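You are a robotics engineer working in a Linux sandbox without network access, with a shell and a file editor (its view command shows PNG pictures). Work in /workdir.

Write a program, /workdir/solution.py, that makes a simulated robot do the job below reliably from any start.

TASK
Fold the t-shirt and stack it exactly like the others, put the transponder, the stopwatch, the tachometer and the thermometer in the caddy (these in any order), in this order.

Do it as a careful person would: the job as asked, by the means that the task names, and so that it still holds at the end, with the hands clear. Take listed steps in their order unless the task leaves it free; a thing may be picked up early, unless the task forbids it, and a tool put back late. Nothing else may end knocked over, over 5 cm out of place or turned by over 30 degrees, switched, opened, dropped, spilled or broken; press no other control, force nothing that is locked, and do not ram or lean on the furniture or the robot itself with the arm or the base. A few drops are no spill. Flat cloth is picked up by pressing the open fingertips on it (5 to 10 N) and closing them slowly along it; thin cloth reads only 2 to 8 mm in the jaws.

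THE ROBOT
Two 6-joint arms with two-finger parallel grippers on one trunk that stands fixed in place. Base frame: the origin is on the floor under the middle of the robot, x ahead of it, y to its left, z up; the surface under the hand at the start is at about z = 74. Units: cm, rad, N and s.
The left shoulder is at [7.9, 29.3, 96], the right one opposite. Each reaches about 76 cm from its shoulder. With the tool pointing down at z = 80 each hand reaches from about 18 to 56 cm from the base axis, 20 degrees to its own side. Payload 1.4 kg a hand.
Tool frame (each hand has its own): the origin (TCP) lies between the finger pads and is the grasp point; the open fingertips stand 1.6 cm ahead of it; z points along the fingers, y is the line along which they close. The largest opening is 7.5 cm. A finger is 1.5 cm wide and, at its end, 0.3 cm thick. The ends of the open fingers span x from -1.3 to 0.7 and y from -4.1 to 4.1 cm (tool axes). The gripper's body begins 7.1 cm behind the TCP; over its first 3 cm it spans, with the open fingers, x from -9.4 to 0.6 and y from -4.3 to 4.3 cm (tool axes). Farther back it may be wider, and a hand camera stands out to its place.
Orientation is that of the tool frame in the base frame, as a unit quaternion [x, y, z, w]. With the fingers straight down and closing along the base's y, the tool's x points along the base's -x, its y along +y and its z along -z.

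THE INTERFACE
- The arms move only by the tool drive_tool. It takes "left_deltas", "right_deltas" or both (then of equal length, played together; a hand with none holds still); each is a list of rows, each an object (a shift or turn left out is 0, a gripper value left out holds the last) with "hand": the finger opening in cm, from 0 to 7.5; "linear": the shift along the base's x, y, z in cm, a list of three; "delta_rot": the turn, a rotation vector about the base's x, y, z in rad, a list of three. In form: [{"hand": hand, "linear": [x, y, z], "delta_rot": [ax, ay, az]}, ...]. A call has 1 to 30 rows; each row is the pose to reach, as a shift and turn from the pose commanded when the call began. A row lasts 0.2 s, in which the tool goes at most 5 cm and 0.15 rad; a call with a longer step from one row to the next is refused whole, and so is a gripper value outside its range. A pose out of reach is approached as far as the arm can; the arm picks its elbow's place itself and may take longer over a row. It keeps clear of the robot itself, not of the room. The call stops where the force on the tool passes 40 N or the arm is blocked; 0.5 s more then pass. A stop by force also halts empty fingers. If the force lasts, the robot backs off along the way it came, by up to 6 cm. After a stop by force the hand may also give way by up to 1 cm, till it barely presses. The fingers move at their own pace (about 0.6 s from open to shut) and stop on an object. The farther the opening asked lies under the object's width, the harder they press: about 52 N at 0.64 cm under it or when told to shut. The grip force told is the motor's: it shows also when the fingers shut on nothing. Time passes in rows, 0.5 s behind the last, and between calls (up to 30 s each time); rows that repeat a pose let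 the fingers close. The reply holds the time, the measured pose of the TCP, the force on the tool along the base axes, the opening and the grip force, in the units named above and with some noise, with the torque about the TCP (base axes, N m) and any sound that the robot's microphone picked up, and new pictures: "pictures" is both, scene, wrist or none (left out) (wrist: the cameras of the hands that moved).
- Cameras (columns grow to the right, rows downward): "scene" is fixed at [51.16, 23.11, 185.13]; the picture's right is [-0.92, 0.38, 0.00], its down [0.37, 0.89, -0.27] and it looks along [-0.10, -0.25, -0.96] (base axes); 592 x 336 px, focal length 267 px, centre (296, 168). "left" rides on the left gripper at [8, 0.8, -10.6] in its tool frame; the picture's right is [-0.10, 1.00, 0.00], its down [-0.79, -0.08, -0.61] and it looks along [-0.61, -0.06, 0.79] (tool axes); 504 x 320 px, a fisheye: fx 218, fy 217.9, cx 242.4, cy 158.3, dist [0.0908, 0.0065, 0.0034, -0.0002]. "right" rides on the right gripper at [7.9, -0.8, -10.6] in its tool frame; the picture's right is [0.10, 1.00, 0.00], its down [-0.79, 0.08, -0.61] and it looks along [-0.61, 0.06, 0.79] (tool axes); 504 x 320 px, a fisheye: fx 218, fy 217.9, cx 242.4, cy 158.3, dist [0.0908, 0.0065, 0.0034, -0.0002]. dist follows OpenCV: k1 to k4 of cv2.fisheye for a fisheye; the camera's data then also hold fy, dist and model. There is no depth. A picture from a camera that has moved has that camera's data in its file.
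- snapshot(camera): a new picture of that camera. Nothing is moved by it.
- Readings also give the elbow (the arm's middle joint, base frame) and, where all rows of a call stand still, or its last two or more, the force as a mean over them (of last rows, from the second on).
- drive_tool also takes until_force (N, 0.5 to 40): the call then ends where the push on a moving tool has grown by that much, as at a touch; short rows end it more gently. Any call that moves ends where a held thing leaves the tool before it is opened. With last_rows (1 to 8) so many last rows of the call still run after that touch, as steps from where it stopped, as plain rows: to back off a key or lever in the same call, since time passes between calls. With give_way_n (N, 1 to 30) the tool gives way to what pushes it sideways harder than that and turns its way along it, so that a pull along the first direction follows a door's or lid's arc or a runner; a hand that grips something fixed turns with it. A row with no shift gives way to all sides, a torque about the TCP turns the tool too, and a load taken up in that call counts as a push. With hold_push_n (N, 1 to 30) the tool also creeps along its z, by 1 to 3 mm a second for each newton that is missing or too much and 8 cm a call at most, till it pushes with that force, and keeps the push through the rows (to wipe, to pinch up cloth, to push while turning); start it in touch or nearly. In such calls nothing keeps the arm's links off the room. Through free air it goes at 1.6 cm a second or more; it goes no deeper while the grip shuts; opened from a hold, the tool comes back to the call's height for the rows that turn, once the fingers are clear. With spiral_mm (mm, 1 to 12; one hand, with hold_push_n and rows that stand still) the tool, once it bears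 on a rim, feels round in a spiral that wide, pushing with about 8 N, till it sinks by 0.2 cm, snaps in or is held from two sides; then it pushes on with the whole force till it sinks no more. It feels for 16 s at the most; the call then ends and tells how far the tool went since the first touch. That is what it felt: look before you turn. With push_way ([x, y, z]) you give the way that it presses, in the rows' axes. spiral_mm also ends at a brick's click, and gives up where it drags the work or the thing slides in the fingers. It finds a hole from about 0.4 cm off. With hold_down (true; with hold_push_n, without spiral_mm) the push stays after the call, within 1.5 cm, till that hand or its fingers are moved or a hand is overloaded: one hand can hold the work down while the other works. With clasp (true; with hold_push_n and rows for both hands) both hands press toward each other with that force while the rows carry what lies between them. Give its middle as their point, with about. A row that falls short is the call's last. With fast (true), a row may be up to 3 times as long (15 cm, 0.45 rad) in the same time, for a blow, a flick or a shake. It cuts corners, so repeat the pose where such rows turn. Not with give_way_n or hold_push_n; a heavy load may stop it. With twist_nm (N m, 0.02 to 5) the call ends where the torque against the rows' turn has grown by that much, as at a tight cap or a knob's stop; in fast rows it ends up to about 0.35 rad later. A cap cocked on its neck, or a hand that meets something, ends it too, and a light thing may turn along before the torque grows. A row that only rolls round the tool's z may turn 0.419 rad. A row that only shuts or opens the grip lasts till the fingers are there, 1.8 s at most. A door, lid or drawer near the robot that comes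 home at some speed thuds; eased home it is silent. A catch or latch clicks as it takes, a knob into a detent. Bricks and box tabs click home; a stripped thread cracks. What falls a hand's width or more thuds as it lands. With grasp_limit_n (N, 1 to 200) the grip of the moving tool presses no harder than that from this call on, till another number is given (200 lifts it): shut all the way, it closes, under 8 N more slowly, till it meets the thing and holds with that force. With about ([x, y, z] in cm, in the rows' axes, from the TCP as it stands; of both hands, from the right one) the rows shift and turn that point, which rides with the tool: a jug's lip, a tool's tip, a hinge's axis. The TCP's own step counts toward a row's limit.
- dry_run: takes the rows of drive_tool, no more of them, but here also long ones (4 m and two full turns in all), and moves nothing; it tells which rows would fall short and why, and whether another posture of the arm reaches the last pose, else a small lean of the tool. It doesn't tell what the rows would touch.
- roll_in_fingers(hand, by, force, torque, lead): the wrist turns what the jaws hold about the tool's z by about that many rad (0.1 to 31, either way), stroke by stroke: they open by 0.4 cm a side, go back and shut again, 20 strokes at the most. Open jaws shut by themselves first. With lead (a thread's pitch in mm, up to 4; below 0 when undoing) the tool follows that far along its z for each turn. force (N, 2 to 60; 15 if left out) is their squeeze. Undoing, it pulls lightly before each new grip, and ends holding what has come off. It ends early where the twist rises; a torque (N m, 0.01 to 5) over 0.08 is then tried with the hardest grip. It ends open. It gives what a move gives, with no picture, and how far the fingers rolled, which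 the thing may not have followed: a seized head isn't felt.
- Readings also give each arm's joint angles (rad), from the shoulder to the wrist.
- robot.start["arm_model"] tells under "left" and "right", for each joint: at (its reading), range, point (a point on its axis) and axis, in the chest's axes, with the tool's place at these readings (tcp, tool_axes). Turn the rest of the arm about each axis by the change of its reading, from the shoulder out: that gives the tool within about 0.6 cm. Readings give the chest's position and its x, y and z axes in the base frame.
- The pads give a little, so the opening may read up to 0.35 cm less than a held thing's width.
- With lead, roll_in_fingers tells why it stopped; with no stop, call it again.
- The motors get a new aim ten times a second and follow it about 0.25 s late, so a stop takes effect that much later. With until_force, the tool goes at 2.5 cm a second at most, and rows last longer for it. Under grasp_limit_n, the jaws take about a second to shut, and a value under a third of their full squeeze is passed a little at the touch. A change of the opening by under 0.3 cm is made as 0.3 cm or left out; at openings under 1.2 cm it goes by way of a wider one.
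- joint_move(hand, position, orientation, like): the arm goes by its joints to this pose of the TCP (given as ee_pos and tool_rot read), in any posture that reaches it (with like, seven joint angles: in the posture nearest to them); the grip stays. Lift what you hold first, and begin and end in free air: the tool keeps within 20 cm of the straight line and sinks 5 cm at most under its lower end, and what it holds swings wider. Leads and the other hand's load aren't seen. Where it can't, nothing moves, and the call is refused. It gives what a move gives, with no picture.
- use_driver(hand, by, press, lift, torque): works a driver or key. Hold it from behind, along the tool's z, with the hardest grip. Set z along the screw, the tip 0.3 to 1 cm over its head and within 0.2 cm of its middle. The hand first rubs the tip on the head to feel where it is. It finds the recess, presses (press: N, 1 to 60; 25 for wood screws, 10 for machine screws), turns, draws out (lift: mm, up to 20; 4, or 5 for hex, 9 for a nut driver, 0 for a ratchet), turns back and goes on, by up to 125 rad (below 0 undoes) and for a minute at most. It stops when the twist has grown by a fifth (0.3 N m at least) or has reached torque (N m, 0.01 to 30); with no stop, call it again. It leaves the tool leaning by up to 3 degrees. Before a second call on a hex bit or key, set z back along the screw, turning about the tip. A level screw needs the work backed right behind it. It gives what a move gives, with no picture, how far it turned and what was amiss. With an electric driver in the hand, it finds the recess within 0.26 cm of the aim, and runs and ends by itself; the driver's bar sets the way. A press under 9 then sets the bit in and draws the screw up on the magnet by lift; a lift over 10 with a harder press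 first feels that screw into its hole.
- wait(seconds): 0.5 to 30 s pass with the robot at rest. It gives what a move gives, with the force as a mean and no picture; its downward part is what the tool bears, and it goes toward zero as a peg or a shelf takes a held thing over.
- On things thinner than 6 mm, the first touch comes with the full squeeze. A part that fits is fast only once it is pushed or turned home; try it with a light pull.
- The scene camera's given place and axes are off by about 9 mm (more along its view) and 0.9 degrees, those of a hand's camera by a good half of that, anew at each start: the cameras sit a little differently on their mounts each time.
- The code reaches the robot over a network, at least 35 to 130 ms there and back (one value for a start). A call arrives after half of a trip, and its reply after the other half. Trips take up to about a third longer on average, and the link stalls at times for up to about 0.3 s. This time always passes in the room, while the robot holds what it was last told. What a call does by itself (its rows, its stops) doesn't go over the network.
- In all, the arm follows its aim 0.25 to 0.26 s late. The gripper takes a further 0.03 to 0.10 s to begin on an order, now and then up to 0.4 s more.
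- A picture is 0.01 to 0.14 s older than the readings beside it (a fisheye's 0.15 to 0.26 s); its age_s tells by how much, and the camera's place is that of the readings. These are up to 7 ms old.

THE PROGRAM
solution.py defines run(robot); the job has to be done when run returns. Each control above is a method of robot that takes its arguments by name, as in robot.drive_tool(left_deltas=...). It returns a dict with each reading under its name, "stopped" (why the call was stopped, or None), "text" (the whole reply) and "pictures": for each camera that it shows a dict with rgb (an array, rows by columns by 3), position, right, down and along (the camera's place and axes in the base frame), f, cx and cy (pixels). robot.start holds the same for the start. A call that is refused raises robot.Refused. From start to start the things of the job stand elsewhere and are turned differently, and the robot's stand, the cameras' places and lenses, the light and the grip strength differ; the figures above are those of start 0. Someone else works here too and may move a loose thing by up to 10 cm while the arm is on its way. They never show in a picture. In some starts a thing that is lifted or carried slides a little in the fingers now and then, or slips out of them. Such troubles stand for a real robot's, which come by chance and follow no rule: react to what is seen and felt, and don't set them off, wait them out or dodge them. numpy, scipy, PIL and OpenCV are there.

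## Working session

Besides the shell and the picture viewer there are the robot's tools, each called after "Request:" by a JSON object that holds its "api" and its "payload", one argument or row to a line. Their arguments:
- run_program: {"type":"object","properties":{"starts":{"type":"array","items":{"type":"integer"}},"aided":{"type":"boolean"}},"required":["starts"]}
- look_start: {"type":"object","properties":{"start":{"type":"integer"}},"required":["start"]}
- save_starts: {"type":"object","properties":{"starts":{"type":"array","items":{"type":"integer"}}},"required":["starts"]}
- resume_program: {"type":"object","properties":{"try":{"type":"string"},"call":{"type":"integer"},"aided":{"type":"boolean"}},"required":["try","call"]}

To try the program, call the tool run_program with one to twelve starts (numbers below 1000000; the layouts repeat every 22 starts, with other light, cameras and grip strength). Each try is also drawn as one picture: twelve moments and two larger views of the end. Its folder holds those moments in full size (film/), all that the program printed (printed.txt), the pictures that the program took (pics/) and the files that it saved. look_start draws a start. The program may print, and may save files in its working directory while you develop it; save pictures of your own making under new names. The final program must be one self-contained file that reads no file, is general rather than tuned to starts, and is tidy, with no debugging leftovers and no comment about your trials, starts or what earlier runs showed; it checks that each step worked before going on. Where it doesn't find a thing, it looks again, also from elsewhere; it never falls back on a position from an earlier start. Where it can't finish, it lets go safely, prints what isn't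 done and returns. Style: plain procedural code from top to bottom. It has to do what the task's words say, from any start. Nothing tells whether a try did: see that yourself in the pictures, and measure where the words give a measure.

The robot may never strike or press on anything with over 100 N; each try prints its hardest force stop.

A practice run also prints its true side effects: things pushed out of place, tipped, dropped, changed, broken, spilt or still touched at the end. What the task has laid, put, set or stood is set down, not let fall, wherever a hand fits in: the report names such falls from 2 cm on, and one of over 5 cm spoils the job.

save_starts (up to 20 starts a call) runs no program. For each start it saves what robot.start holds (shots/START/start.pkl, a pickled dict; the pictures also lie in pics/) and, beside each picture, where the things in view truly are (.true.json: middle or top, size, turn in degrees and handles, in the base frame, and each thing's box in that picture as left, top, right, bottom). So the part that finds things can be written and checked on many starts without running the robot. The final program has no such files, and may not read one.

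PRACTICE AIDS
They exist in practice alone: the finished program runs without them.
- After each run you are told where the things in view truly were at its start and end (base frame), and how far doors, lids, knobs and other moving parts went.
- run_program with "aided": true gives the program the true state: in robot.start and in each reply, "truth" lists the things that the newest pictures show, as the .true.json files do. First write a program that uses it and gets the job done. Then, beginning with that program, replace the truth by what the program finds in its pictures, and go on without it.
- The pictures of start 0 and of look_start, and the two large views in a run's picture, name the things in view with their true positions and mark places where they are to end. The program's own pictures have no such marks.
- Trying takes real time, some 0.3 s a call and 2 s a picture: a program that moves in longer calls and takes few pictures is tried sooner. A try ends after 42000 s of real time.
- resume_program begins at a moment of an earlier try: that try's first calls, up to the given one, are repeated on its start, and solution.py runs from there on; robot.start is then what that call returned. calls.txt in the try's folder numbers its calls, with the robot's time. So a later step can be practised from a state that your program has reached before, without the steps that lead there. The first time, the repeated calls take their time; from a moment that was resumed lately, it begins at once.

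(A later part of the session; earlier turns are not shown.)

```bash
cd /workdir && cat src/g_pinch.py src/e_shape.py src/dbg.py src/var.py src/z_run.py
```

```text
# ---------------------------------------------------------------- pinching cloth

CLOTH_IN_JAWS = 0.08
NEAREST_X = 20.5
# Kinds of pinch: how far inside the edge one finger presses, the opening, how much lower the other is, and the force.
SHEET = {"bite": 2.8, "gap": 5.2, "dip": 0.3, "force": 6}
HEAP = {"bite": 3.2, "gap": 5.8, "dip": 0.4, "force": 6}
LAYERS = {"bite": 2.8, "gap": 5.4, "dip": 0.6, "force": 6}


def things_on_table(rig):
    return [box for name, box in rig["boxes"].items() if name != "plate"]


def table_gaps(rig, points):
    """How far points of the table are from the things that stand on it."""
    return box_gaps(things_on_table(rig), np.insert(np.asarray(points)[:, :2], 2, TABLE - 9, axis=1))


def edge_spot(rig, mask, target, kind, inward=None):
    """The point a bite inside the cloth's free edge where that is nearest to target, and the way inward there."""
    outline = outline_of(mask)
    crowding = np.maximum(2.2 - table_gaps(rig, outline), 0) + np.maximum(NEAREST_X - 1.5 - outline[:, 0], 0)
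    point = outline[(np.linalg.norm(outline - target[:2], axis=1) + 9 * crowding).argmin()]
    way = unit(PLAN[mask & (np.linalg.norm(PLAN - point, axis=2) < 5)].mean(0) - point)
    return clear_spot(rig, point + kind["bite"] * way, angle_of(way) if inward is None else inward, kind)


def clear_spot(rig, point, inward, kind):
    """The spot with its way inward turned till the outer finger comes down clear of other things."""
    point, angles = at_height(point, TOUCH_LEVEL), inward + 0.2 * np.arange(-7, 8)
    outer = np.array([point - kind["gap"] * level(angle) for angle in angles])
    crowding = np.maximum(2.2 - table_gaps(rig, outer), 0) + np.maximum(NEAREST_X - 3 - outer[:, 0], 0)
    return point, angles[(np.abs(angles - inward) + 2 * crowding).argmin()]


def held(point, yaw, travel=0.0, lead=0.0):
    """A wish for fingertips at the point, with the hand leaning ahead of them along the direction of travel."""
    return np.asarray(point, float), tool_axes(yaw, lead, travel + np.pi)


def plan_pinch(rig, spots, kind, turns=None, square=1.0):
    """Axes for pinching each hand's spot that leave its wrist room for the turn to come, and their cost."""
    def wishes(side):
        (point, inward), spin = spots[side], turns[side] if turns else 0
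        for roll in wrapped(inward + np.array([0.5, -0.5]) * np.pi - bearing(side, point)):
            wish = held(point - 1.5 * level(inward), roll + bearing(side, point), inward,
                        -kind["dip"] / kind["gap"])
            yield wish, (max(abs(roll) - 1.7, 0) ** 2 + 0.5 * max(abs(roll + spin) - 1.7, 0) ** 2 + 0.03 * roll ** 2
                         + failed_before(rig, (point, wish[1])))

    best = (None, np.inf)
    choices = sorted(itertools.product(*map(wishes, spots)), key=lambda choice: sum(c[1] for c in choice))
    for lean, choice in itertools.product((0, 0.8), choices):
        strain, wished = sum(c[1] for c in choice), {s: c[0] for s, c in zip(spots, choice)}
        if strain + 0.15 + lean < best[1]:
            seeds = {s: (point, leaned(s, point, axes, lean)[0]) for s, (point, axes) in wished.items()}
            poses, cost = arranged(rig, wished, seeds, even=7, square=square)
            best = min(best, ({s: poses[s][1] for s in spots}, strain + cost), key=lambda plan: plan[1])
    return best


def holding(rig):
    return [s for s in SIDES if s in rig["shut on cloth"] and opening(rig, s) > CLOTH_IN_JAWS]


def let_go(rig, ways, gap=3.5):
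    """Opens the fingers, strokes the edge that they held along each hand's way, and takes them up."""
    rig["shut on cloth"] -= set(ways)
    ends = {}
    for s, way in ways.items():
        tip = true_tip(rig, s)
        end = np.maximum(tip + way + 2 * UP, [min(tip[0], NEAREST_X), -np.inf, 0])
        ends[s] = end + max(3.5 - box_gaps(things_on_table(rig), [end])[0], 0) * UP
    path = [{s: (ends[s], rig["aim"][s][1]) for s in ways},
            {s: (np.maximum(ends[s] + 8 * UP, [NEAREST_X + 1, -np.inf, 0]), rig["aim"][s][1]) for s in ways}]
    drive(rig, stage(hands=dict.fromkeys(ways, gap)), *way_through(rig, path, (2.2, 4.5)))


def pinch(rig, spots, plan, kind):
    """Presses one fingertip on each spot and draws the other toward it from outside. True if all hands hold cloth."""
    def at(height, width, force=0.0):
        poses = {}
        for s in sides:
            (point, inward), closing = spots[s], plan[s][:, 1] * np.sign(plan[s][:, 1] @ level(spots[s][1]))
            point = (point + deeper * level(inward) - closing * [1, 1, 0] * width / 2
                     + (height + abs(closing[2]) * width / 2) * UP)
            poses[s] = aimed(rig, s, within_reach(s, *tip_pose(point, plan[s])), force)
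        return poses, {s: width for s in sides}

    note("PINCH", {s: (spots[s][0][:2], round(spots[s][1], 2), plan[s][:, 2].round(2).tolist(), round(yaw_of(plan[s]), 2)) for s in spots})
    sides, gap, deeper = list(spots), kind["gap"], 0
    approach = free_way(rig, *at(11, gap))
    for deeper in (0, 1.3):
        force = kind["force"] + 1.5 * deeper
        if not (drive(rig, *approach, stage(*at(3, gap), step=2.1), stage(*at(0, gap), step=1.1),
                      stage(*at(0, gap, force), step=2))
                and all(true_tip(rig, s)[2] < spots[s][0][2] + 2.3 + kind["dip"] / 2 for s in sides)
                and drive(rig, *[stage(*at(0, width, force)) for width in np.linspace(gap, 0, int(gap / 1.2) + 1)[1:]],
                          stage(hands={s: 0 for s in sides}))):
            break
        rig["shut on cloth"] |= set(sides)
        sides, approach = [s for s in spots if s not in holding(rig)], []
        if not sides:
            return True
    rig["failed grips"] += [(spots[s][0], plan[s]) for s in sides]
    let_go(rig, {s: -3 * level(spots[s][1]) for s in spots})
    return False


def put_down(rig):
    """After a slip or a stop: lowers into the free space whatever the hands still hold up, and lets go."""
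    sides = [s for s in holding(rig) if true_tip(rig, s)[2] > TABLE + 12]
    if len(sides) == 1:
        let_go(rig, {OTHER[sides[0]]: 0})
        drive(rig, stage({OTHER[sides[0]]: parked(rig, OTHER[sides[0]])}))
    if sides:
        across = {s: rig["middle"] + 10 * SIGN[s] * (len(sides) - 1) for s in sides}
        glide(rig, [{s: held([x, across[s], z], bearing(s, [x, across[s]])) for s in sides}
                    for x, z in ((52, max(true_tip(rig, sides[0])[2], TABLE + 30)), (32, TABLE + 5))], 4.8)
    let_go(rig, dict.fromkeys(sides or SIDES, 0))


# ---------------------------------------------------------------- the shirt's shape

CELL = 0.25
COMPLEX = np.array([1, 1j])
NECK_SEEN = 0.16
PLAN = np.stack(np.meshgrid(np.arange(12, 88, CELL), np.arange(-62, 62, CELL)), -1)
# The flat shirt: across from its middle line, and up from its hem.
HEM_CORNER, ARMPIT, CUFF_BOTTOM, CUFF_TOP = np.array([[15.9, 0], [17.5, 28], [21.3, 27.7], [26.4, 36]])
SHOULDER, NECK_SIDE, NECK, PRINT_MIDDLE = np.array([[15.5, 42.7], [5.6, 47], [0, 45.7], [0, 29]])
HALF_SHIRT = np.array([HEM_CORNER, ARMPIT, CUFF_BOTTOM, CUFF_TOP, SHOULDER, NECK_SIDE, [2.4, 45.9]])
SHIRT = np.vstack([[0, 0], HALF_SHIRT, NECK, HALF_SHIRT[::-1] * [-1, 1]])
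HALF_DOUBLED = np.array([HEM_CORNER, ARMPIT, [22, 29.5], [23, 38], [18, 38], [14, 35]])
DOUBLED = [np.minimum(SHIRT, [np.inf, 33]), np.vstack([HALF_DOUBLED, HALF_DOUBLED[::-1] * [-1, 1]])]


def plan_view(picture, z):
    """The picture's colours on the cells of the plan, taken to lie at the height z."""
    return sample(balanced(picture), project(picture, np.dstack([PLAN, np.full(PLAN.shape[:2], z)])))


def cells(points):
    return np.clip(np.round((np.asarray(points)[..., :2] - PLAN[0, 0]) / CELL).astype(np.int32),
                   0, np.array(PLAN.shape[1::-1], np.int32) - 1)


def value_at(image, points):
    index = cells(points)
    return image[index[..., 1], index[..., 0]]


def covered(polygon):
    return cv2.fillPoly(np.zeros(PLAN.shape[:2], np.uint8), [cells(polygon)], 1) > 0


def area_of(mask):
    return mask.sum() * CELL ** 2


def rim(polygon, spacing=0.5):
    """Evenly spaced points round a counterclockwise polygon, and their outward normals."""
    closed = np.vstack([polygon, polygon[:1]])
    run = np.append(0, np.cumsum(np.linalg.norm(np.diff(closed, axis=0), axis=1)))
    points = np.column_stack([np.interp(np.arange(0, run[-1], spacing), run, closed[:, i]) for i in (0, 1)])
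    along = ndimage.gaussian_filter1d(points, 0.6 / spacing, axis=0, order=1, mode="wrap")
    return points, along[:, ::-1] * [1, -1] / np.maximum(np.linalg.norm(along, axis=1, keepdims=True), 1e-9)


SHIRT_RIM = rim(SHIRT)


def outline_of(mask):
    """The outer edge of a mask of the plan, counterclockwise."""
    contour = max(cv2.findContours(mask.astype(np.uint8), cv2.RETR_EXTERNAL, cv2.CHAIN_APPROX_NONE)[0], key=len)
    return ndimage.gaussian_filter1d(PLAN[0, 0] + CELL * contour[::-1, 0], 1.0, axis=0, mode="wrap")


def placed(frame, points):
    """Points given in a frame (x, y, angle), in the base frame."""
    return np.asarray(points, float) @ turn(frame[2] * UP)[:2, :2].T + frame[:2]


def seen_from(frame, points):
    return (np.asarray(points, float)[..., :2] - frame[:2]) @ turn(frame[2] * UP)[:2, :2]


def refined(model, edge, frame, widths):
    """The frame moved till the model's rim lies on the edge, and how well each point of the rim agrees."""
    frame, tree = np.array(frame, float), spatial.cKDTree(np.hstack([edge[0], 2 * edge[1]]))
    for width in widths:
        points, normals = placed(frame, model[0]), placed(frame * [0, 0, 1], model[1])
        distance, nearest = tree.query(np.hstack([points, 2 * normals]))
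        weight, arm = np.exp(-0.5 * (distance / width) ** 2), points - frame[:2]
        slope = np.column_stack([normals, arm[:, 0] * normals[:, 1] - arm[:, 1] * normals[:, 0]])
        frame += np.linalg.solve((slope.T * weight) @ slope + np.diag([0.1, 0.1, 10]),
                                 (slope.T * weight) @ ((edge[0][nearest] - points) * normals).sum(1))
    return frame, weight


def fit_stretch(mask, centre, radius, frame=None):
    """Finds the shirt's rim round centre on the cloth's edge, about where the frame has it.

    Gives the frame of the shirt as that stretch shows it, and how badly it fits."""
    (points, normals), part = rim(outline_of(mask)), np.linalg.norm(SHIRT_RIM[0] - centre, axis=1) < radius
    index = (np.arange(len(points))[:, None] + np.flatnonzero(part)) % len(points)
    turns = (normals @ COMPLEX)[index] / (SHIRT_RIM[1][part] @ COMPLEX)
    angles, middles, middle = np.angle(turns.mean(1)), points[index].mean(1), SHIRT_RIM[0][part].mean(0)
    misfits = wrapped(np.angle(turns) - angles[:, None]).std(1)
    if frame is not None:
        misfits += (0.015 * np.maximum(np.linalg.norm(middles - placed(frame, middle), axis=1) - 4, 0)
                    + 0.3 * np.maximum(np.abs(wrapped(angles - frame[2])) - 0.3, 0))
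    best = misfits.argmin()
    return np.append(middles[best] - placed([0, 0, angles[best]], middle), angles[best]), misfits[best]


def likely_frames(model, edge, angles):
    """The frames, at these angles, that put most of the model's rim on parts of the edge that run the same way."""
    guesses = []
    for angle in angles:
        points, normals = (placed([0, 0, angle], part[::3]) for part in model)
        i, j = np.nonzero(normals @ edge[1].T > 0.94)
        origins = np.clip(np.round((edge[0][j] - points[i]) / 1.5).astype(int) + 90, 0, 199)
        votes = cv2.blur(np.bincount(origins @ [200, 1], minlength=40000).reshape(200, 200).astype(np.float32), (3, 3))
        for _ in range(2):
            x, y = np.unravel_index(votes.argmax(), votes.shape)
            guesses.append((votes[x, y], 1.5 * (x - 90), 1.5 * (y - 90), angle))
            votes[max(x - 4, 0):x + 5, max(y - 4, 0):y + 5] = 0
    return [guess[1:] for guess in sorted(guesses)[-30:]]


def match_shirt(mask):
    """The frame in which the shirt, flat or with its shoulders doubled over, best explains the cloth's edge; and how well."""
    edge, (neck, misfit), fits = rim(outline_of(mask)), fit_stretch(mask, NECK, 12), []
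    angles = neck[2] + np.arange(-0.4, 0.45, 0.1) if misfit < NECK_SEEN else np.arange(0, 2 * np.pi, 0.1)
    for shape in [SHIRT] if misfit < NECK_SEEN else [SHIRT] + DOUBLED:
        model = rim(shape)
        for guess in likely_frames(model, edge, angles):
            frame, weight = refined(model, edge, guess, (3, 2, 1.5, 1.2, 1.2))
            inside = covered(placed(frame, shape))
            fits.append((frame, weight @ (1 + 0.6 * (model[0][:, 1] > ARMPIT[1] - 4)) / len(edge[0])
                         - area_of(mask & ~inside) / 600 - area_of(inside & ~mask) / 4000))
    return max(fits, key=lambda fit: fit[1])



import builtins, pickle, time, types, traceback, zlib
np.set_printoptions(precision=1, suppress=True, linewidth=170, legacy='1.25')
DBG = dict(t0=time.time(), n=0, truth=None)
def note(*a):
    if a[0] in ('RELAY', 'MATCH'): DBG['folded'] = a[0] == 'RELAY' and a[1] == 'fold'
    with open('log.txt', 'a') as f: builtins.print(*a, file=f)
def spy(robot):
    DBG['start'] = robot.start; variant(layout_id(robot) if robot.start.get('truth') else 0)
    def wrap(name):
        def call(**k):
            r = getattr(robot, name)(**k); DBG['calls'] = DBG.get('calls', 0) + 1
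            if name == 'dry_run':
                if 'every row' not in r['text']: note('DRY', r['text'][:150])
                return r
            DBG['n'] += 1
            who = '/'.join(f.name for f in traceback.extract_stack()[:-1] if f.filename == spy.__code__.co_filename and f.name not in ('run', 'drive', 'main', 'fold_shirt', 'raw_picture', 'take_picture', '<dictcomp>', '<listcomp>'))
            extra = [l[:170] for l in r['text'].split('\n') if not l.startswith(('left_', 'right_', 'chest', 't:', 'stops so')) and 'joints allow' not in l]
            line = f"#{DBG['n']} t={r.get('t')} real={time.time()-DBG['t0']:.0f} {who}"
            for s in SIDES:
                if s + '_deltas' in k:
                    line += f" {s[0].upper()}{np.array(r[s+'_ee_pos'])} F{np.array(r[s+'_ft_force']).round().astype(int)} g{r[s+'_finger_gap']}/{r[s+'_finger_force']:.0f}"
            note(line, ' !! ' + str(extra) if extra and name != 'snapshot' else '')
            for x in r.get('truth') or []:
                if 'own_corners' in x and x['name'].startswith('orange') and r['pictures']: DBG['truth'] = x
            save(dict(r, who=who, n=DBG['n'], args=k, call=DBG['calls'], **({'rig': {a: b for a, b in DBG['rig'].items() if a not in ('robot', 'reply')}} if name == 'snapshot' and 'middle' in DBG['rig'] else {}))); DBG['last'] = r
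            if r.get('t'): DBG['t'] = r['t']
            if name == 'snapshot' and k['camera'] == 'scene' and time.time() - DBG['t0'] > REAL_LIMIT - 1200 * ('open_up' in who) and not DBG.get('folded') and 'stack' not in who and 'neatly' not in who and 'peek' not in who and 'caddy' not in who: raise GivenUp('time')
            return r
        return call
    def save(r):
        r = dict(r, pictures={c: dict(p, rgb=cv2.imencode('.png', p['rgb'], [cv2.IMWRITE_PNG_COMPRESSION, 1])[1]) for c, p in r['pictures'].items()})
        with open('log.pkl', 'ab') as f: pickle.dump(r, f)
    save(dict(robot.start, who='start', n=0, args={}))
    return types.SimpleNamespace(start=robot.start, Refused=robot.Refused, **{n: wrap(n) for n in ('drive_tool', 'snapshot', 'wait', 'dry_run', 'joint_move')})

LAYOUTS={0: {'transponder': [40.1, 29.0], 'stopwatch': [51.9, 40.1], 'tachometer': [40.3, 39.9], 'thermometer': [63.9, 26.0]}, 1: {'transponder': [51.3, 25.2], 'stopwatch': [44.9, 30.3], 'tachometer': [53.6, 36.7], 'thermometer': [60.6, 24.1]}, 2: {'transponder': [43.2, 30.4], 'stopwatch': [44.0, 40.7], 'tachometer': [52.8, 39.0], 'thermometer': [61.3, 30.1]}, 3: {'transponder': [44.0, 33.5], 'stopwatch': [55.4, 50.1], 'tachometer': [51.2, 43.2], 'thermometer': [59.4, 32.2]}, 4: {'transponder': [64.3, 21.9], 'stopwatch': [55.1, 39.6], 'tachometer': [42.2, 31.2], 'thermometer': [48.8, 25.7]}, 5: {'transponder': [46.2, 33.2], 'stopwatch': [59.9, 41.8], 'tachometer': [47.4, 55.3], 'thermometer': [57.7, 32.3]}, 6: {'transponder': [43.4, 28.9], 'stopwatch': [53.9, 34.3], 'tachometer': [62.2, 32.8], 'thermometer': [51.7, 26.2]}, 7: {'transponder': [41.6, 33.4], 'stopwatch': [50.6, 48.0], 'tachometer': [49.7, 37.9], 'thermometer': [53.9, 29.7]}, 8: {'transponder': [53.3, 21.9], 'stopwatch': [47.3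, 41.0], 'tachometer': [47.1, 32.0], 'thermometer': [62.6, 22.6]}, 9: {'transponder': [47.8, 36.0], 'stopwatch': [43.4, 45.5], 'tachometer': [43.8, 53.5], 'thermometer': [61.8, 34.0]}, 10: {'transponder': [43.1, 40.7], 'stopwatch': [44.0, 50.7], 'tachometer': [66.4, 47.5], 'thermometer': [52.1, 35.9]}, 11: {'transponder': [51.3, 21.9], 'stopwatch': [69.4, 28.3], 'tachometer': [43.7, 43.1], 'thermometer': [59.5, 22.5]}, 12: {'transponder': [45.9, 30.0], 'stopwatch': [44.7, 37.9], 'tachometer': [66.9, 32.7], 'thermometer': [53.4, 23.9]}, 13: {'transponder': [41.9, 23.9], 'stopwatch': [52.1, 37.2], 'tachometer': [65.7, 27.5], 'thermometer': [48.0, 23.3]}, 14: {'transponder': [56.2, 19.4], 'stopwatch': [47.8, 42.8], 'tachometer': [51.5, 33.6], 'thermometer': [61.8, 23.6]}, 15: {'transponder': [42.2, 29.0], 'stopwatch': [47.4, 44.8], 'tachometer': [57.9, 39.3], 'thermometer': [49.7, 28.8]}, 16: {'transponder': [44.6, 36.3], 'stopwatch': [62.5, 38.0], 'tachometer': [42.8, 50.6], 'thermometer': [52.1, 33.4]}, 17: {'transponder': [47.2, 23.6], 'stopwatch': [52.3, 41.1], 'tachometer': [55.1, 31.9], 'thermometer': [56.5, 19.5]}, 18: {'transponder': [45.7, 36.2], 'stopwatch': [46.4, 50.7], 'tachometer': [63.7, 41.1], 'thermometer': [62.3, 32.1]}, 19: {'transponder': [47.6, 34.7], 'stopwatch': [43.3, 43.0], 'tachometer': [55.9, 48.2], 'thermometer': [58.5, 35.2]}, 20: {'transponder': [44.9, 24.9], 'stopwatch': [68.3, 37.4], 'tachometer': [44.5, 34.4], 'thermometer': [53.0, 24.9]}, 21: {'transponder': [48.0, 25.8], 'stopwatch': [56.1, 42.5], 'tachometer': [50.1, 33.9], 'thermometer': [68.3, 23.1]}}
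def layout_id(robot):
    T={x['name']:x for x in robot.start['truth']}
    return min(LAYOUTS,key=lambda i:np.mean([np.linalg.norm(np.subtract(T[n]['centre'][:2],p)) for n,p in LAYOUTS[i].items() if n in T]))
def brief():
    t=DBG['truth']
    return t and ' '.join(f"{n}{np.array(p)}" for n,p in zip('ABCDN',t['own_corners']+[t['neck']]))+f" top {t['top_z']} open {t['lies_open']}"

def note_survey(rig):
    T={x['name']:x for x in (DBG['start'].get('truth') or [])[::-1]}
    for n,b in rig['boxes'].items():
        t=T.get({'pile':'folded club t-shirt'}.get(n,n))
        if n!='plate': note('BOX',n,np.array(b),t and ('err',np.array(b[:2])-t['centre'][:2],round((np.degrees(b[2])-t['yaw']+45)%90-45,1)))
def note_match(frame,agreement,mask,white,face_up):
    note('MATCH',frame.round(2).tolist(),'agree',round(float(agreement),2),'area',area_of(mask),'white',area_of(white),face_up)
def peek(rig):
    for c in ('scene','left','right'): rig['robot'].snapshot(camera=c)
    note('PEEK',brief()); return True
def final_look(rig,neat):
    note('END',neat,brief(),DBG['truth'] and DBG['truth']['corners'],[(x['centre'],x['yaw']) for x in DBG['last'].get('truth') or [] if x['name'].startswith('folded')])
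def note_rig(rig): DBG['rig']=rig
def note_items(rig,names,*a):
    T={x['name']:x for x in DBG['last'].get('truth') or []}
    note('ITEMS',*a,*[f"{n[:3]}{np.array(rig['boxes'][n][:2])}"+(f"e{np.array(rig['boxes'][n][:2])-T[n]['centre'][:2]}a{(np.degrees(rig['boxes'][n][2])-T[n]['yaw']+90*(n=='transponder'))%180-90:.0f}t{T[n]['tilt']}" if n in T else '') for n in sorted(names)+['caddy']*(not a)])
MODE='full'; REAL_LIMIT=8000
def variant(i):
    global BIAS
    BIAS=(0.15,-0.15)[i%2]; LAYERS['bite']=(2.4,3.2)[i//2%2]
    note('VARIANT',i,BIAS,LAYERS)

# ---------------------------------------------------------------- the job


def run(robot):
    robot = spy(robot)
    rig = {"robot": robot, "reply": robot.start, "boxes": {"plate": ROBOT_PLATE, "bound": (0, 300, 0, 1, 1, 0)},
           "shut on cloth": set(), "failed grips": [],
           "fixes": {"scene": np.zeros(6), "left": np.zeros(15), "right": np.zeros(15)}}
    rig["aim"] = {s: measured(rig, s) for s in SIDES}
    note_rig(rig)
    try:
        survey(rig)
    except GivenUp as reason:
        print("Nothing is done:", reason)
        return
    for step in (make_room, fold_shirt, fill_caddy):
        try:
            step(rig)
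        except GivenUp as reason:
            print("Not done:", reason)
    overview(rig)
```

```bash
cd /workdir && cat src/c_cam.py src/d_cal.py src/f_room.py
```

```text
# ---------------------------------------------------------------- cameras


def camera_axes(picture):
    return np.column_stack([picture["right"], picture["down"], picture["along"]])


def fisheye_radius(picture, angle):
    k, s = picture["dist"], angle * angle
    return angle * (1 + s * (k[0] + s * (k[1] + s * (k[2] + s * k[3]))))


def project(picture, points):
    """Pixels (column, row) of points of the base frame."""
    p = (np.asarray(points, float) - picture["position"]) @ camera_axes(picture)
    if "dist" in picture:
        r = np.maximum(np.hypot(p[..., 0], p[..., 1]), 1e-9)
        scale = fisheye_radius(picture, np.arctan2(r, p[..., 2])) / r
    else:
        scale = 1 / np.maximum(p[..., 2], 1e-6)
    focal = np.array([picture["f"], picture.get("fy", picture["f"])])
    return p[..., :2] * scale[..., None] * focal + [picture["cx"], picture["cy"]]


def rays(picture, pixels):
    """Unit directions in the base frame of pixels (column, row)."""
    focal = np.array([picture["f"], picture.get("fy", picture["f"])])
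    p = (np.asarray(pixels, float) - [picture["cx"], picture["cy"]]) / focal
    r = np.maximum(np.linalg.norm(p, axis=-1, keepdims=True), 1e-9)
    if "dist" in picture:
        angles = np.linspace(0, 1.7, 400)
        angle = np.interp(r, fisheye_radius(picture, angles), angles)
    else:
        angle = np.arctan(r)
    return np.concatenate([p / r * np.sin(angle), np.cos(angle)], -1) @ camera_axes(picture).T


def on_level(picture, pixels, z):
    """Where the rays of these pixels meet the level z."""
    d = rays(picture, pixels)
    return picture["position"] + d * ((z - picture["position"][2]) / np.minimum(d[..., 2:], -1e-3))


def sample(image, pixels):
    pixels = np.asarray(pixels, np.float32)
    return cv2.remap(image, pixels[..., 0], pixels[..., 1], cv2.INTER_LINEAR)


def moved_camera(picture, fix):
    """The picture with its camera shifted by fix[:3] and turned by fix[3:]."""
    axes = turn(fix[3:]) @ camera_axes(picture)
    return dict(picture, position=picture["position"] + fix[:3],
                right=axes[:, 0], down=axes[:, 1], along=axes[:, 2])


# ---------------------------------------------------------------- colours

# name: hue, hue tolerance (OpenCV units), least saturation
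COLOURS = {"transponder": (177, 6, 110), "stopwatch": (25, 6, 110), "tachometer": (111, 9, 120),
           "thermometer": (74, 20, 60), "cloth": (10.5, 6.5, 125), "basket": (103, 10, 60)}
INSTRUMENTS = ("transponder", "stopwatch", "tachometer", "thermometer")


def balanced(picture):
    """The picture's colours scaled so that its large grey surfaces are a neutral 160."""
    rgb = picture["rgb"].astype(np.float32)
    some = rgb[::4, ::4].reshape(-1, 3)
    grey = some[some.min(1) > 0.6 * some.max(1)]
    grey = grey[grey.sum(1) >= np.median(grey.sum(1))]
    return rgb * np.float32(160 / np.maximum(np.median(grey, 0), 1))


def colour_mask(rgb, name):
    hue, tolerance, saturation = COLOURS[name]
    hsv = cv2.cvtColor(rgb, cv2.COLOR_RGB2HSV)
    return ((np.abs((hsv[..., 0] / 2 - hue + 90) % 180 - 90) <= tolerance)
            & (hsv[..., 1] * 255 > saturation) & (hsv[..., 1] * hsv[..., 2] > 20))


def disc(radius):
    size = 2 * int(round(radius)) + 1
    return cv2.getStructuringElement(cv2.MORPH_ELLIPSE, (size, size))


def morph(mask, operation, radius):
    return cv2.morphologyEx(mask.astype(np.uint8), operation, disc(radius)) > 0


def patches(mask, least=1):
    """The connected parts of a mask, largest first."""
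    count, labels, stats, _ = cv2.connectedComponentsWithStats(mask.astype(np.uint8))
    order = sorted(range(1, count), key=lambda i: -stats[i, cv2.CC_STAT_AREA])
    return [labels == i for i in order[:12] if stats[i, cv2.CC_STAT_AREA] >= least]


def pixels_of(mask):
    return np.argwhere(mask)[:, ::-1].astype(np.float32)


def hull_centre(points):
    moments = cv2.moments(cv2.convexHull(np.asarray(points, np.float32)))
    if moments["m00"] < 1e-6:
        return np.mean(points, 0)
    return np.array([moments["m10"], moments["m01"]]) / moments["m00"]

# ---------------------------------------------------------------- finding things and calibrating the cameras

MARK_HEIGHT = {"transponder": 0.9, "stopwatch": 0.9, "tachometer": 1.0, "thermometer": 0.9, "print": 4.0}
MARK_AREA = {"transponder": (5, 30), "stopwatch": (9, 45), "tachometer": (9, 50), "thermometer": (7, 45),
             "print": (35, 110)}
SHUT_TIP = np.array([0.6, 0.0, 1.6])


def on_table(point):
    return 14 < point[0] < 86 and -58 < point[1] < 70


def find_mark(picture, name, near=None, reach=14.0):
    """The outline, in the base frame, of an instrument or of the pile's print if it shows whole, else None."""
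    rgb = balanced(picture)
    if name == "print":
        cloth = colour_mask(rgb, "cloth")
        mask = ndimage.binary_fill_holes(cloth) & ~cloth & (rgb.min(2) > 70)
    else:
        mask = morph(colour_mask(rgb, name), cv2.MORPH_CLOSE, max(150 / (picture["position"][2] - TABLE), 2))
    hidden = np.zeros(mask.shape, bool)
    if "dist" in picture:
        dark = patches(morph(cv2.blur(rgb, (3, 3)).max(2) < 62, cv2.MORPH_OPEN, 2), 500)
        hidden = morph(sum((patch for patch in dark if patch[-40:].any()), hidden), cv2.MORPH_DILATE, 4)
        hidden[:118] = False
    hidden[:2] = hidden[-2:] = hidden[:, :2] = hidden[:, -2:] = True
    background = np.any([np.ptp(rgb, axis=2) < 10 + 0.2 * rgb.max(2)]
                        + [colour_mask(rgb, other) for other in INSTRUMENTS if other != name], axis=0)
    for patch in patches(mask, 15):
        outline = on_level(picture, pixels_of(patch), TABLE + MARK_HEIGHT[name])[:, :2].astype(np.float32)
        centre, area = hull_centre(outline), cv2.contourArea(cv2.convexHull(outline))
        around = morph(patch, cv2.MORPH_DILATE, 5) & ~morph(patch, cv2.MORPH_DILATE, 3)
        alone = name == "print" or background[around].mean() > 0.7
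        if (MARK_AREA[name][0] < area < MARK_AREA[name][1] and on_table(centre) and alone and not hidden[patch].any()
                and (near is None or np.linalg.norm(centre - near[:2]) < reach)):
            return cv2.convexHull(outline)[:, 0]
    return None


def mark_place(name, outline):
    return np.append(hull_centre(outline), TABLE + MARK_HEIGHT[name])


def shut_tip_pixel(picture):
    """Where the shut fingers end in their own camera's picture."""
    window = cv2.GaussianBlur(balanced(picture).max(2), (0, 0), 1)[105:185, 215:270]
    fingers = patches(window < 0.5 * np.median(window[-8:, 15:40]) + 55)
    pixels = pixels_of(fingers[0]) if fingers else np.array([[27.0, 27.0]])
    return pixels[pixels[:, 1] < pixels[:, 1].min() + 2].mean(0) + [215, 105]


def corrected(picture, fix):
    """The picture with its camera where the calibration puts it."""
    if "side" not in picture:
        return moved_camera(picture, fix)
    (read, read_axes), (position, axes) = picture["tool"], true_tool(picture["side"], picture["joints"], fix)
    camera = axes @ turn(fix[9:12]) @ read_axes.T @ camera_axes(picture)
    return dict(picture, position=position + axes @ ((picture["position"] - read) @ read_axes + fix[6:9]),
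                right=camera[:, 0], down=camera[:, 1], along=camera[:, 2])


def calibrate(pictures, marks):
    """Errors of the scene camera's place and of each arm's joints and camera that make all pictures agree."""
    names, sightings = list(marks), []
    for picture in pictures:
        seen = {name: find_mark(picture, name, marks[name]) for name in names}
        seen = {names.index(name): mark_place(name, outline) for name, outline in seen.items() if outline is not None}
        if seen:
            sightings.append((picture, list(seen), project(picture, list(seen.values()))))
    own = {s: [picture for picture in pictures if picture.get("side") == s] for s in SIDES}
    tips = {s: np.median([shut_tip_pixel(picture) for picture in own[s]], 0) for s in SIDES}
    places = np.array([marks[name] for name in names])

    def split(x):
        return {"scene": x[:6], "left": x[6:21], "right": x[21:36]}

    def misfit(x, tolerance):
        fixes, points = split(x), places + np.pad(x[36:].reshape(-1, 2), ((0, 0), (0, 1)))
        parts = [x[:3] / 0.7, x[3:6] / 0.01]
        for picture, which, pixels in sightings:
            error = project(corrected(picture, fixes[picture.get("side", "scene")]), points[which]) - pixels
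            parts.append(tolerance * np.arcsinh(error.ravel() / (1.5 if "side" in picture else 0.5) / tolerance))
        for s in SIDES:
            position, axes = true_tool(s, own[s][0]["joints"], fixes[s])
            parts += [(project(corrected(own[s][0], fixes[s]), position + axes @ SHUT_TIP) - tips[s]) / 1.5,
                      fixes[s] / np.repeat([0.03, 0.05, 0.3, 0.006, 2], 3)]
            parts += [(true_tool(s, picture["joints"], fixes[s])[0] - picture["tool"][0]) / 0.4 for picture in own[s]]
        return np.concatenate(parts)

    x = np.zeros(36 + 2 * len(names))
    for tolerance in (5, 1):
        x = optimize.least_squares(misfit, x, args=(tolerance,), x_scale="jac", max_nfev=20).x
    return split(x)


def settle(rig, side):
    """Waits till the soft arm has stopped swinging."""
    for _ in range(6):
        position, axes = measured(rig, side)
        rig["reply"] = rig["robot"].wait(seconds=0.5)
        now = measured(rig, side)
        if np.linalg.norm(now[0] - position) < 0.1 and np.linalg.norm(turn_between(axes, now[1])) < 0.006:
            return


def raw_picture(rig, camera):
    if camera == "scene":
        return rig["robot"].snapshot(camera=camera)["pictures"][camera]
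    settle(rig, camera)
    picture, tool = rig["robot"].snapshot(camera=camera)["pictures"][camera], measured(rig, camera)
    return dict(picture, side=camera, tool=tool, joints=joints_for(camera, *tool)[0])


def take_picture(rig, camera):
    return corrected(raw_picture(rig, camera), rig["fixes"][camera])



# ---------------------------------------------------------------- surveying the table

PILE_HALF, PILE_TOP = np.array([11.4, 10.3]), TABLE + 4.1
CADDY_HALF, CADDY_TOP = np.array([8.0, 8.0]), TABLE + 3.5
BASKET_TOP = TABLE + 8.5
ROBOT_PLATE = (4.0, 0.0, 0.0, 13.5, 43.0, 89.0)
CORNERS = np.array([[1, -1], [1, 1], [-1, 1], [-1, -1]])


class GivenUp(Exception):
    """A part of the job cannot be done."""


def at_height(point, z):
    return np.array([point[0], point[1], z], float)


def footprint(picture, name, top):
    """The cells on which something of this colour and height stands."""
    views = [plan_view(picture, z) for z in (TABLE + 0.6, top - 0.4)]
    if name == "dark":
        masks = [(rgb.max(2) < 72) & (rgb.max(2) > 0) & (np.ptp(rgb, axis=2) < 30) for rgb in views]
    else:
        masks = [colour_mask(rgb, name) for rgb in views]
    return np.logical_and(*(ndimage.binary_fill_holes(morph(mask, cv2.MORPH_CLOSE, 2)) for mask in masks))


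def fit_rectangle(mask, half, centre):
    """The frame of a rectangle near centre whose sides lie on the mask's edge, and the share of them that do."""
    model, edge = rim(CORNERS * half), rim(outline_of(mask))
    frame, weight = max((refined(model, edge, [*centre[:2], angle], (4, 3, 2, 1.5, 1, 1)) for angle in (0, 0.5, -0.5)),
                        key=lambda fit: fit[1].sum() - abs(fit[0][2]))
    return frame, weight.mean()


def find_pile(picture, near):
    for patch in patches(morph(footprint(picture, "cloth", PILE_TOP), cv2.MORPH_OPEN, 6), 250 / CELL ** 2):
        if value_at(patch, near):
            frame, share = fit_rectangle(patch, PILE_HALF, near)
            if share > 0.45:
                return (*frame, *PILE_HALF, PILE_TOP)
    return None


def find_caddy(picture):
    dark = footprint(picture, "dark", CADDY_TOP) & (PLAN[..., 0] > 18)
    fits = [fit_rectangle(morph(patch, cv2.MORPH_DILATE, 8) & dark, CADDY_HALF, PLAN[patch].mean(0))
            for patch in patches(morph(dark, cv2.MORPH_OPEN, 18), 120 / CELL ** 2)]
    frame, share = max(fits, key=lambda fit: fit[1], default=(None, 0))
    return (*frame, *CADDY_HALF, CADDY_TOP) if share > 0.55 else None


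def box_round(points, top):
    centre, size, degrees = cv2.minAreaRect(np.asarray(points, np.float32))
    return (*centre, np.radians(degrees), size[0] / 2, size[1] / 2, top)


def overview(rig):
    """Draws both hands in before the chest, where they hide neither the pile nor the caddy."""
    withdraw(rig, {s: pose_at(s, [21, 14 * SIGN[s], 103], -0.5 * SIGN[s]) for s in SIDES}, {s: 0 for s in SIDES})


def find_marks(pictures, fixes):
    """Outlines of the instruments and the pile's print, each from the first picture that shows it whole."""
    marks = {}
    for picture, name in itertools.product(pictures, MARK_HEIGHT):
        if name not in marks:
            outline = find_mark(corrected(picture, fixes[picture.get("side", "scene")]), name)
            if outline is not None:
                marks[name] = outline
    return marks


def survey(rig):
    """Calibrates the cameras against each other and finds the pile, the caddy and all that is in the way."""
    overview(rig)
    pictures = [raw_picture(rig, "scene"), rig["robot"].start["pictures"]["scene"]]
    places = {name: mark_place(name, outline) for name, outline in find_marks(pictures, rig["fixes"]).items()}
    instruments = [place for name, place in places.items() if name != "print"]
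    targets = {"left": np.mean(instruments, 0) if instruments else ARM_BASE["left"] + [45, 0, 0],
               "right": places.get("print", ARM_BASE["right"] + [20, 0, 0])}
    views = {"left": ((-16, -4, 26, 0), (-1, -4, 13, 0), (-6, -8, 14, 0.6), (-18, -2, 24, 0.25)),
             "right": ((1, 0, 29, 0), (1, 3, 16, 0), (4, 5, 20, -1.2), (13, 22, 25, 1.1))}
    for i in range(4):
        drive(rig, *free_way(rig, {s: pose_at(s, at_height(targets[s], TABLE) + views[s][i][:3], views[s][i][3])
                                   for s in SIDES}))
        pictures += [raw_picture(rig, s) for s in SIDES]
    places = {name: mark_place(name, outline) for name, outline in find_marks(pictures, rig["fixes"]).items()}
    if "print" not in places:
        raise GivenUp("the pile of folded shirts was not found")
    rig["fixes"] = calibrate(pictures, places)
    for name, outline in find_marks(pictures, rig["fixes"]).items():
        if name != "print":
            rig["boxes"][name] = box_round(outline, TABLE + 2)
    for picture in (corrected(p, rig["fixes"][p.get("side", "scene")]) for p in pictures):
        if "pile" not in rig["boxes"] and (box := find_pile(picture, places["print"] + [5.3, 0, 0])):
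            rig["boxes"]["pile"] = box
        if "caddy" not in rig["boxes"] and (box := find_caddy(picture)):
            rig["boxes"]["caddy"] = box
        if "basket" not in rig["boxes"]:
            for patch in patches(morph(footprint(picture, "basket", BASKET_TOP), cv2.MORPH_OPEN, 6), 2500)[:1]:
                rig["boxes"]["basket"] = box_round(PLAN[morph(patch, cv2.MORPH_DILATE, 7)], BASKET_TOP + 2)
    if not {"pile", "caddy"} <= set(rig["boxes"]):
        raise GivenUp("the pile or the caddy was not found")
    outermost = max(placed(np.array(box), CORNERS * box[3:5])[:, 1].max()
                    for name, box in rig["boxes"].items() if name not in ("plate", "bound"))
    rig["boxes"]["bound"] = (50, max(outermost, rig["boxes"]["caddy"][1] + 17) + 20, 0, 60, 20, 200)
    rig["middle"] = (rig["boxes"]["pile"][1] + PILE_HALF[1] + rig["boxes"]["caddy"][1] - CADDY_HALF[1]) / 2
    note_survey(rig)


def parked(rig, side):
    beside = rig["boxes"]["caddy"][1] + 4 if side == "left" else rig["boxes"]["pile"][1] - 2
    return pose_at(side, [22, beside, 101], 0)


def shirt_mask(rig, picture, height=0.5):
    """The cells that the loose shirt covers, and those of them that show its white print."""
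    rgb, pile = plan_view(picture, TABLE + height), np.array(rig["boxes"]["pile"])
    cloth = colour_mask(rgb, "cloth") & (PLAN[..., 1] > pile[1])
    for z in (TABLE, PILE_TOP):
        corners = [at_height(corner, z) for corner in placed(pile, CORNERS * (PILE_HALF + 1))]
        cloth &= ~covered(on_level(picture, project(picture, corners), TABLE + height))
    found = patches(morph(cloth, cv2.MORPH_OPEN, 2), 60 / CELL ** 2)
    if not found:
        return None, None
    mask = ndimage.binary_fill_holes(found[0])
    return mask, mask & ~cloth & (rgb.min(2) > 100)


def look_at_shirt(rig, height=0.5):
    """Parks the hands and looks at the loose shirt from above, or else with the hands' cameras."""
    withdraw(rig, {s: parked(rig, s) for s in SIDES})
    for camera in ("scene",) + SIDES:
        mask, white = shirt_mask(rig, take_picture(rig, camera), height)
        if mask is not None:
            note("LOOK", brief())
            return mask, white
    raise GivenUp("the shirt was not found")
```

```bash
cd /workdir && cat view7.py; cat view6.py; cat lg.sh; python view7.py 019 23 26 31 32
```

```text
# view7.py run starts: peeks and final views of the stacking
from view6 import *
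run=sys.argv[1]; rows=[]
for st in sys.argv[2:]:
    rig,S=states(run,int(st)); L=load(f'runs/{run}_start{st}'); ims=[]
    for r in L:
        if ('strip/peek' in r['who'] or 'neatly' in r['who']) and r['pictures']:
            c,p=list(r['pictures'].items())[0]
            if c=='scene':
                if 'peek' in r['who']: continue
                P=np.array(rig['boxes']['pile']); im,to=canvas(rig,S[r['n']]['pic'],5.5,80.5,P[1],P[0]-20,P[0]+20,20)
                cv2.polylines(im,[np.array([to(q) for q in placed(P,CORNERS*[12.2,10.75])])],True,(0,255,0))
                t=S[r['n']]['truth']
                if t:
                    for c,q in zip('ABCDN',t['own_corners']+[t['neck']]): cv2.putText(im,c,to(q),0,0.45,(255,255,0))
                im=cv2.resize(im,(220,220))
            else: im=cv2.resize(p['rgb'][:,:,::-1],(346,220))
            cv2.putText(im,f"{st}#{r['n']}{c[0]}",(3,15),0,0.5,(0,255,255)); ims.append(im)
    rows.append(np.hstack(ims))
W=max(r.shape[1] for r in rows); cv2.imwrite('v/s.png',np.vstack([np.pad(r,((0,0),(0,W-r.shape[1]),(0,0))) for r in rows]))
# view6.py run cols scale start:n,n ... calibrated plan views with the pinches that followed
from replay import *
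import re,os
ns=program(); globals().update({k:v for k,v in ns.items() if not k.startswith('__')})
def states(run,st):
    f=f'v/st_{run}_{st}.pkl'
    if not os.path.exists(f):
        L=load(f'runs/{run}_start{st}'); last=[r for r in L if 'rig' in r]
        rig=dict(last[-1]['rig']) if last else surveyed(ns,L)[0]; rig.pop('robot',0); rig.pop('reply',0)
        pickle.dump((rig,{r['n']:dict(pic=corrected(r['pictures']['scene'],rig['fixes']['scene']),truth=shirt(r),who=r['who']) for r in L if 'scene' in r['pictures']}),open(f,'wb'))
    return pickle.load(open(f,'rb'))
def canvas(rig,pic,k,z=74.5,mid=None,x0=14,x1=76,w=31):
    mid=rig['middle'] if mid is None else mid
    X,Y=np.meshgrid(np.arange(x1,x0,-1/k),mid+np.arange(w,-w,-1/k),indexing='ij')
    im=np.clip(sample(balanced(pic),project(pic,np.dstack([X,Y,X*0+z])))[...,::-1]*1.3,0,255).astype(np.uint8).copy()
    return im,lambda p:(int((mid+w-p[1])*k),int((x1-p[0])*k))
def sheet(ims,c):
    ims=ims+[0*ims[0]]*(-len(ims)%c); cv2.imwrite('v/s.png',np.vstack([np.hstack(ims[i:i+c]) for i in range(0,len(ims),c)]))
if __name__=='__main__':
  run=sys.argv[1]; ims=[]
  for a in sys.argv[4:]:
    st,b=a.split(':'); rig,S=states(run,int(st)); txt=open(f'runs/{run}_start{st}/log.txt').read()
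    for n in (map(int,b.split(',')) if b else [n for n in S if 'look_at_shirt' in S[n]['who']][1:]):
        im,to=canvas(rig,S[n]['pic'],float(sys.argv[3])); t=S[n]['truth']
        if t:
            for c,p in zip('ABCDN',t['own_corners']+[t['neck']]): cv2.circle(im,to(p),2,(255,255,0),-1); cv2.putText(im,c,to(p),0,0.45,(255,255,0))
        m=re.search(r'^PINCH.*',txt[txt.index(f'#{n} '):],re.M)
        for p in re.findall(r'array\(\[ *([-\d.]+) *, *([-\d.]+) *\]\), ([-\d.]+)',m.group(0)) if m else []:
            p=np.array(p,float); cv2.circle(im,to(p),3,(0,255,0),-1); cv2.line(im,to(p),to(p-4.8*level(p[2])),(0,255,0))
        cv2.putText(im,f"{st}#{n}",(3,15),0,0.5,(0,0,0)); ims.append(im)
  sheet(ims,int(sys.argv[2]))
# lg.sh run start from to
awk -v a=$3 -v b=$4 '{if (substr($1,1,1)=="#") n=substr($1,2)+0; if (n>=a && n<=b) print}' runs/$1_start$2/log.txt | grep -v "settle $" | sed 's/real=[0-9]* //; s/fill_caddy\///; s/make_room\///; s/spread_shirt\///; s/; the commanded.*//; s/  */ /g; s/\[ /[/g' | cut -c1-${5:-190}
```

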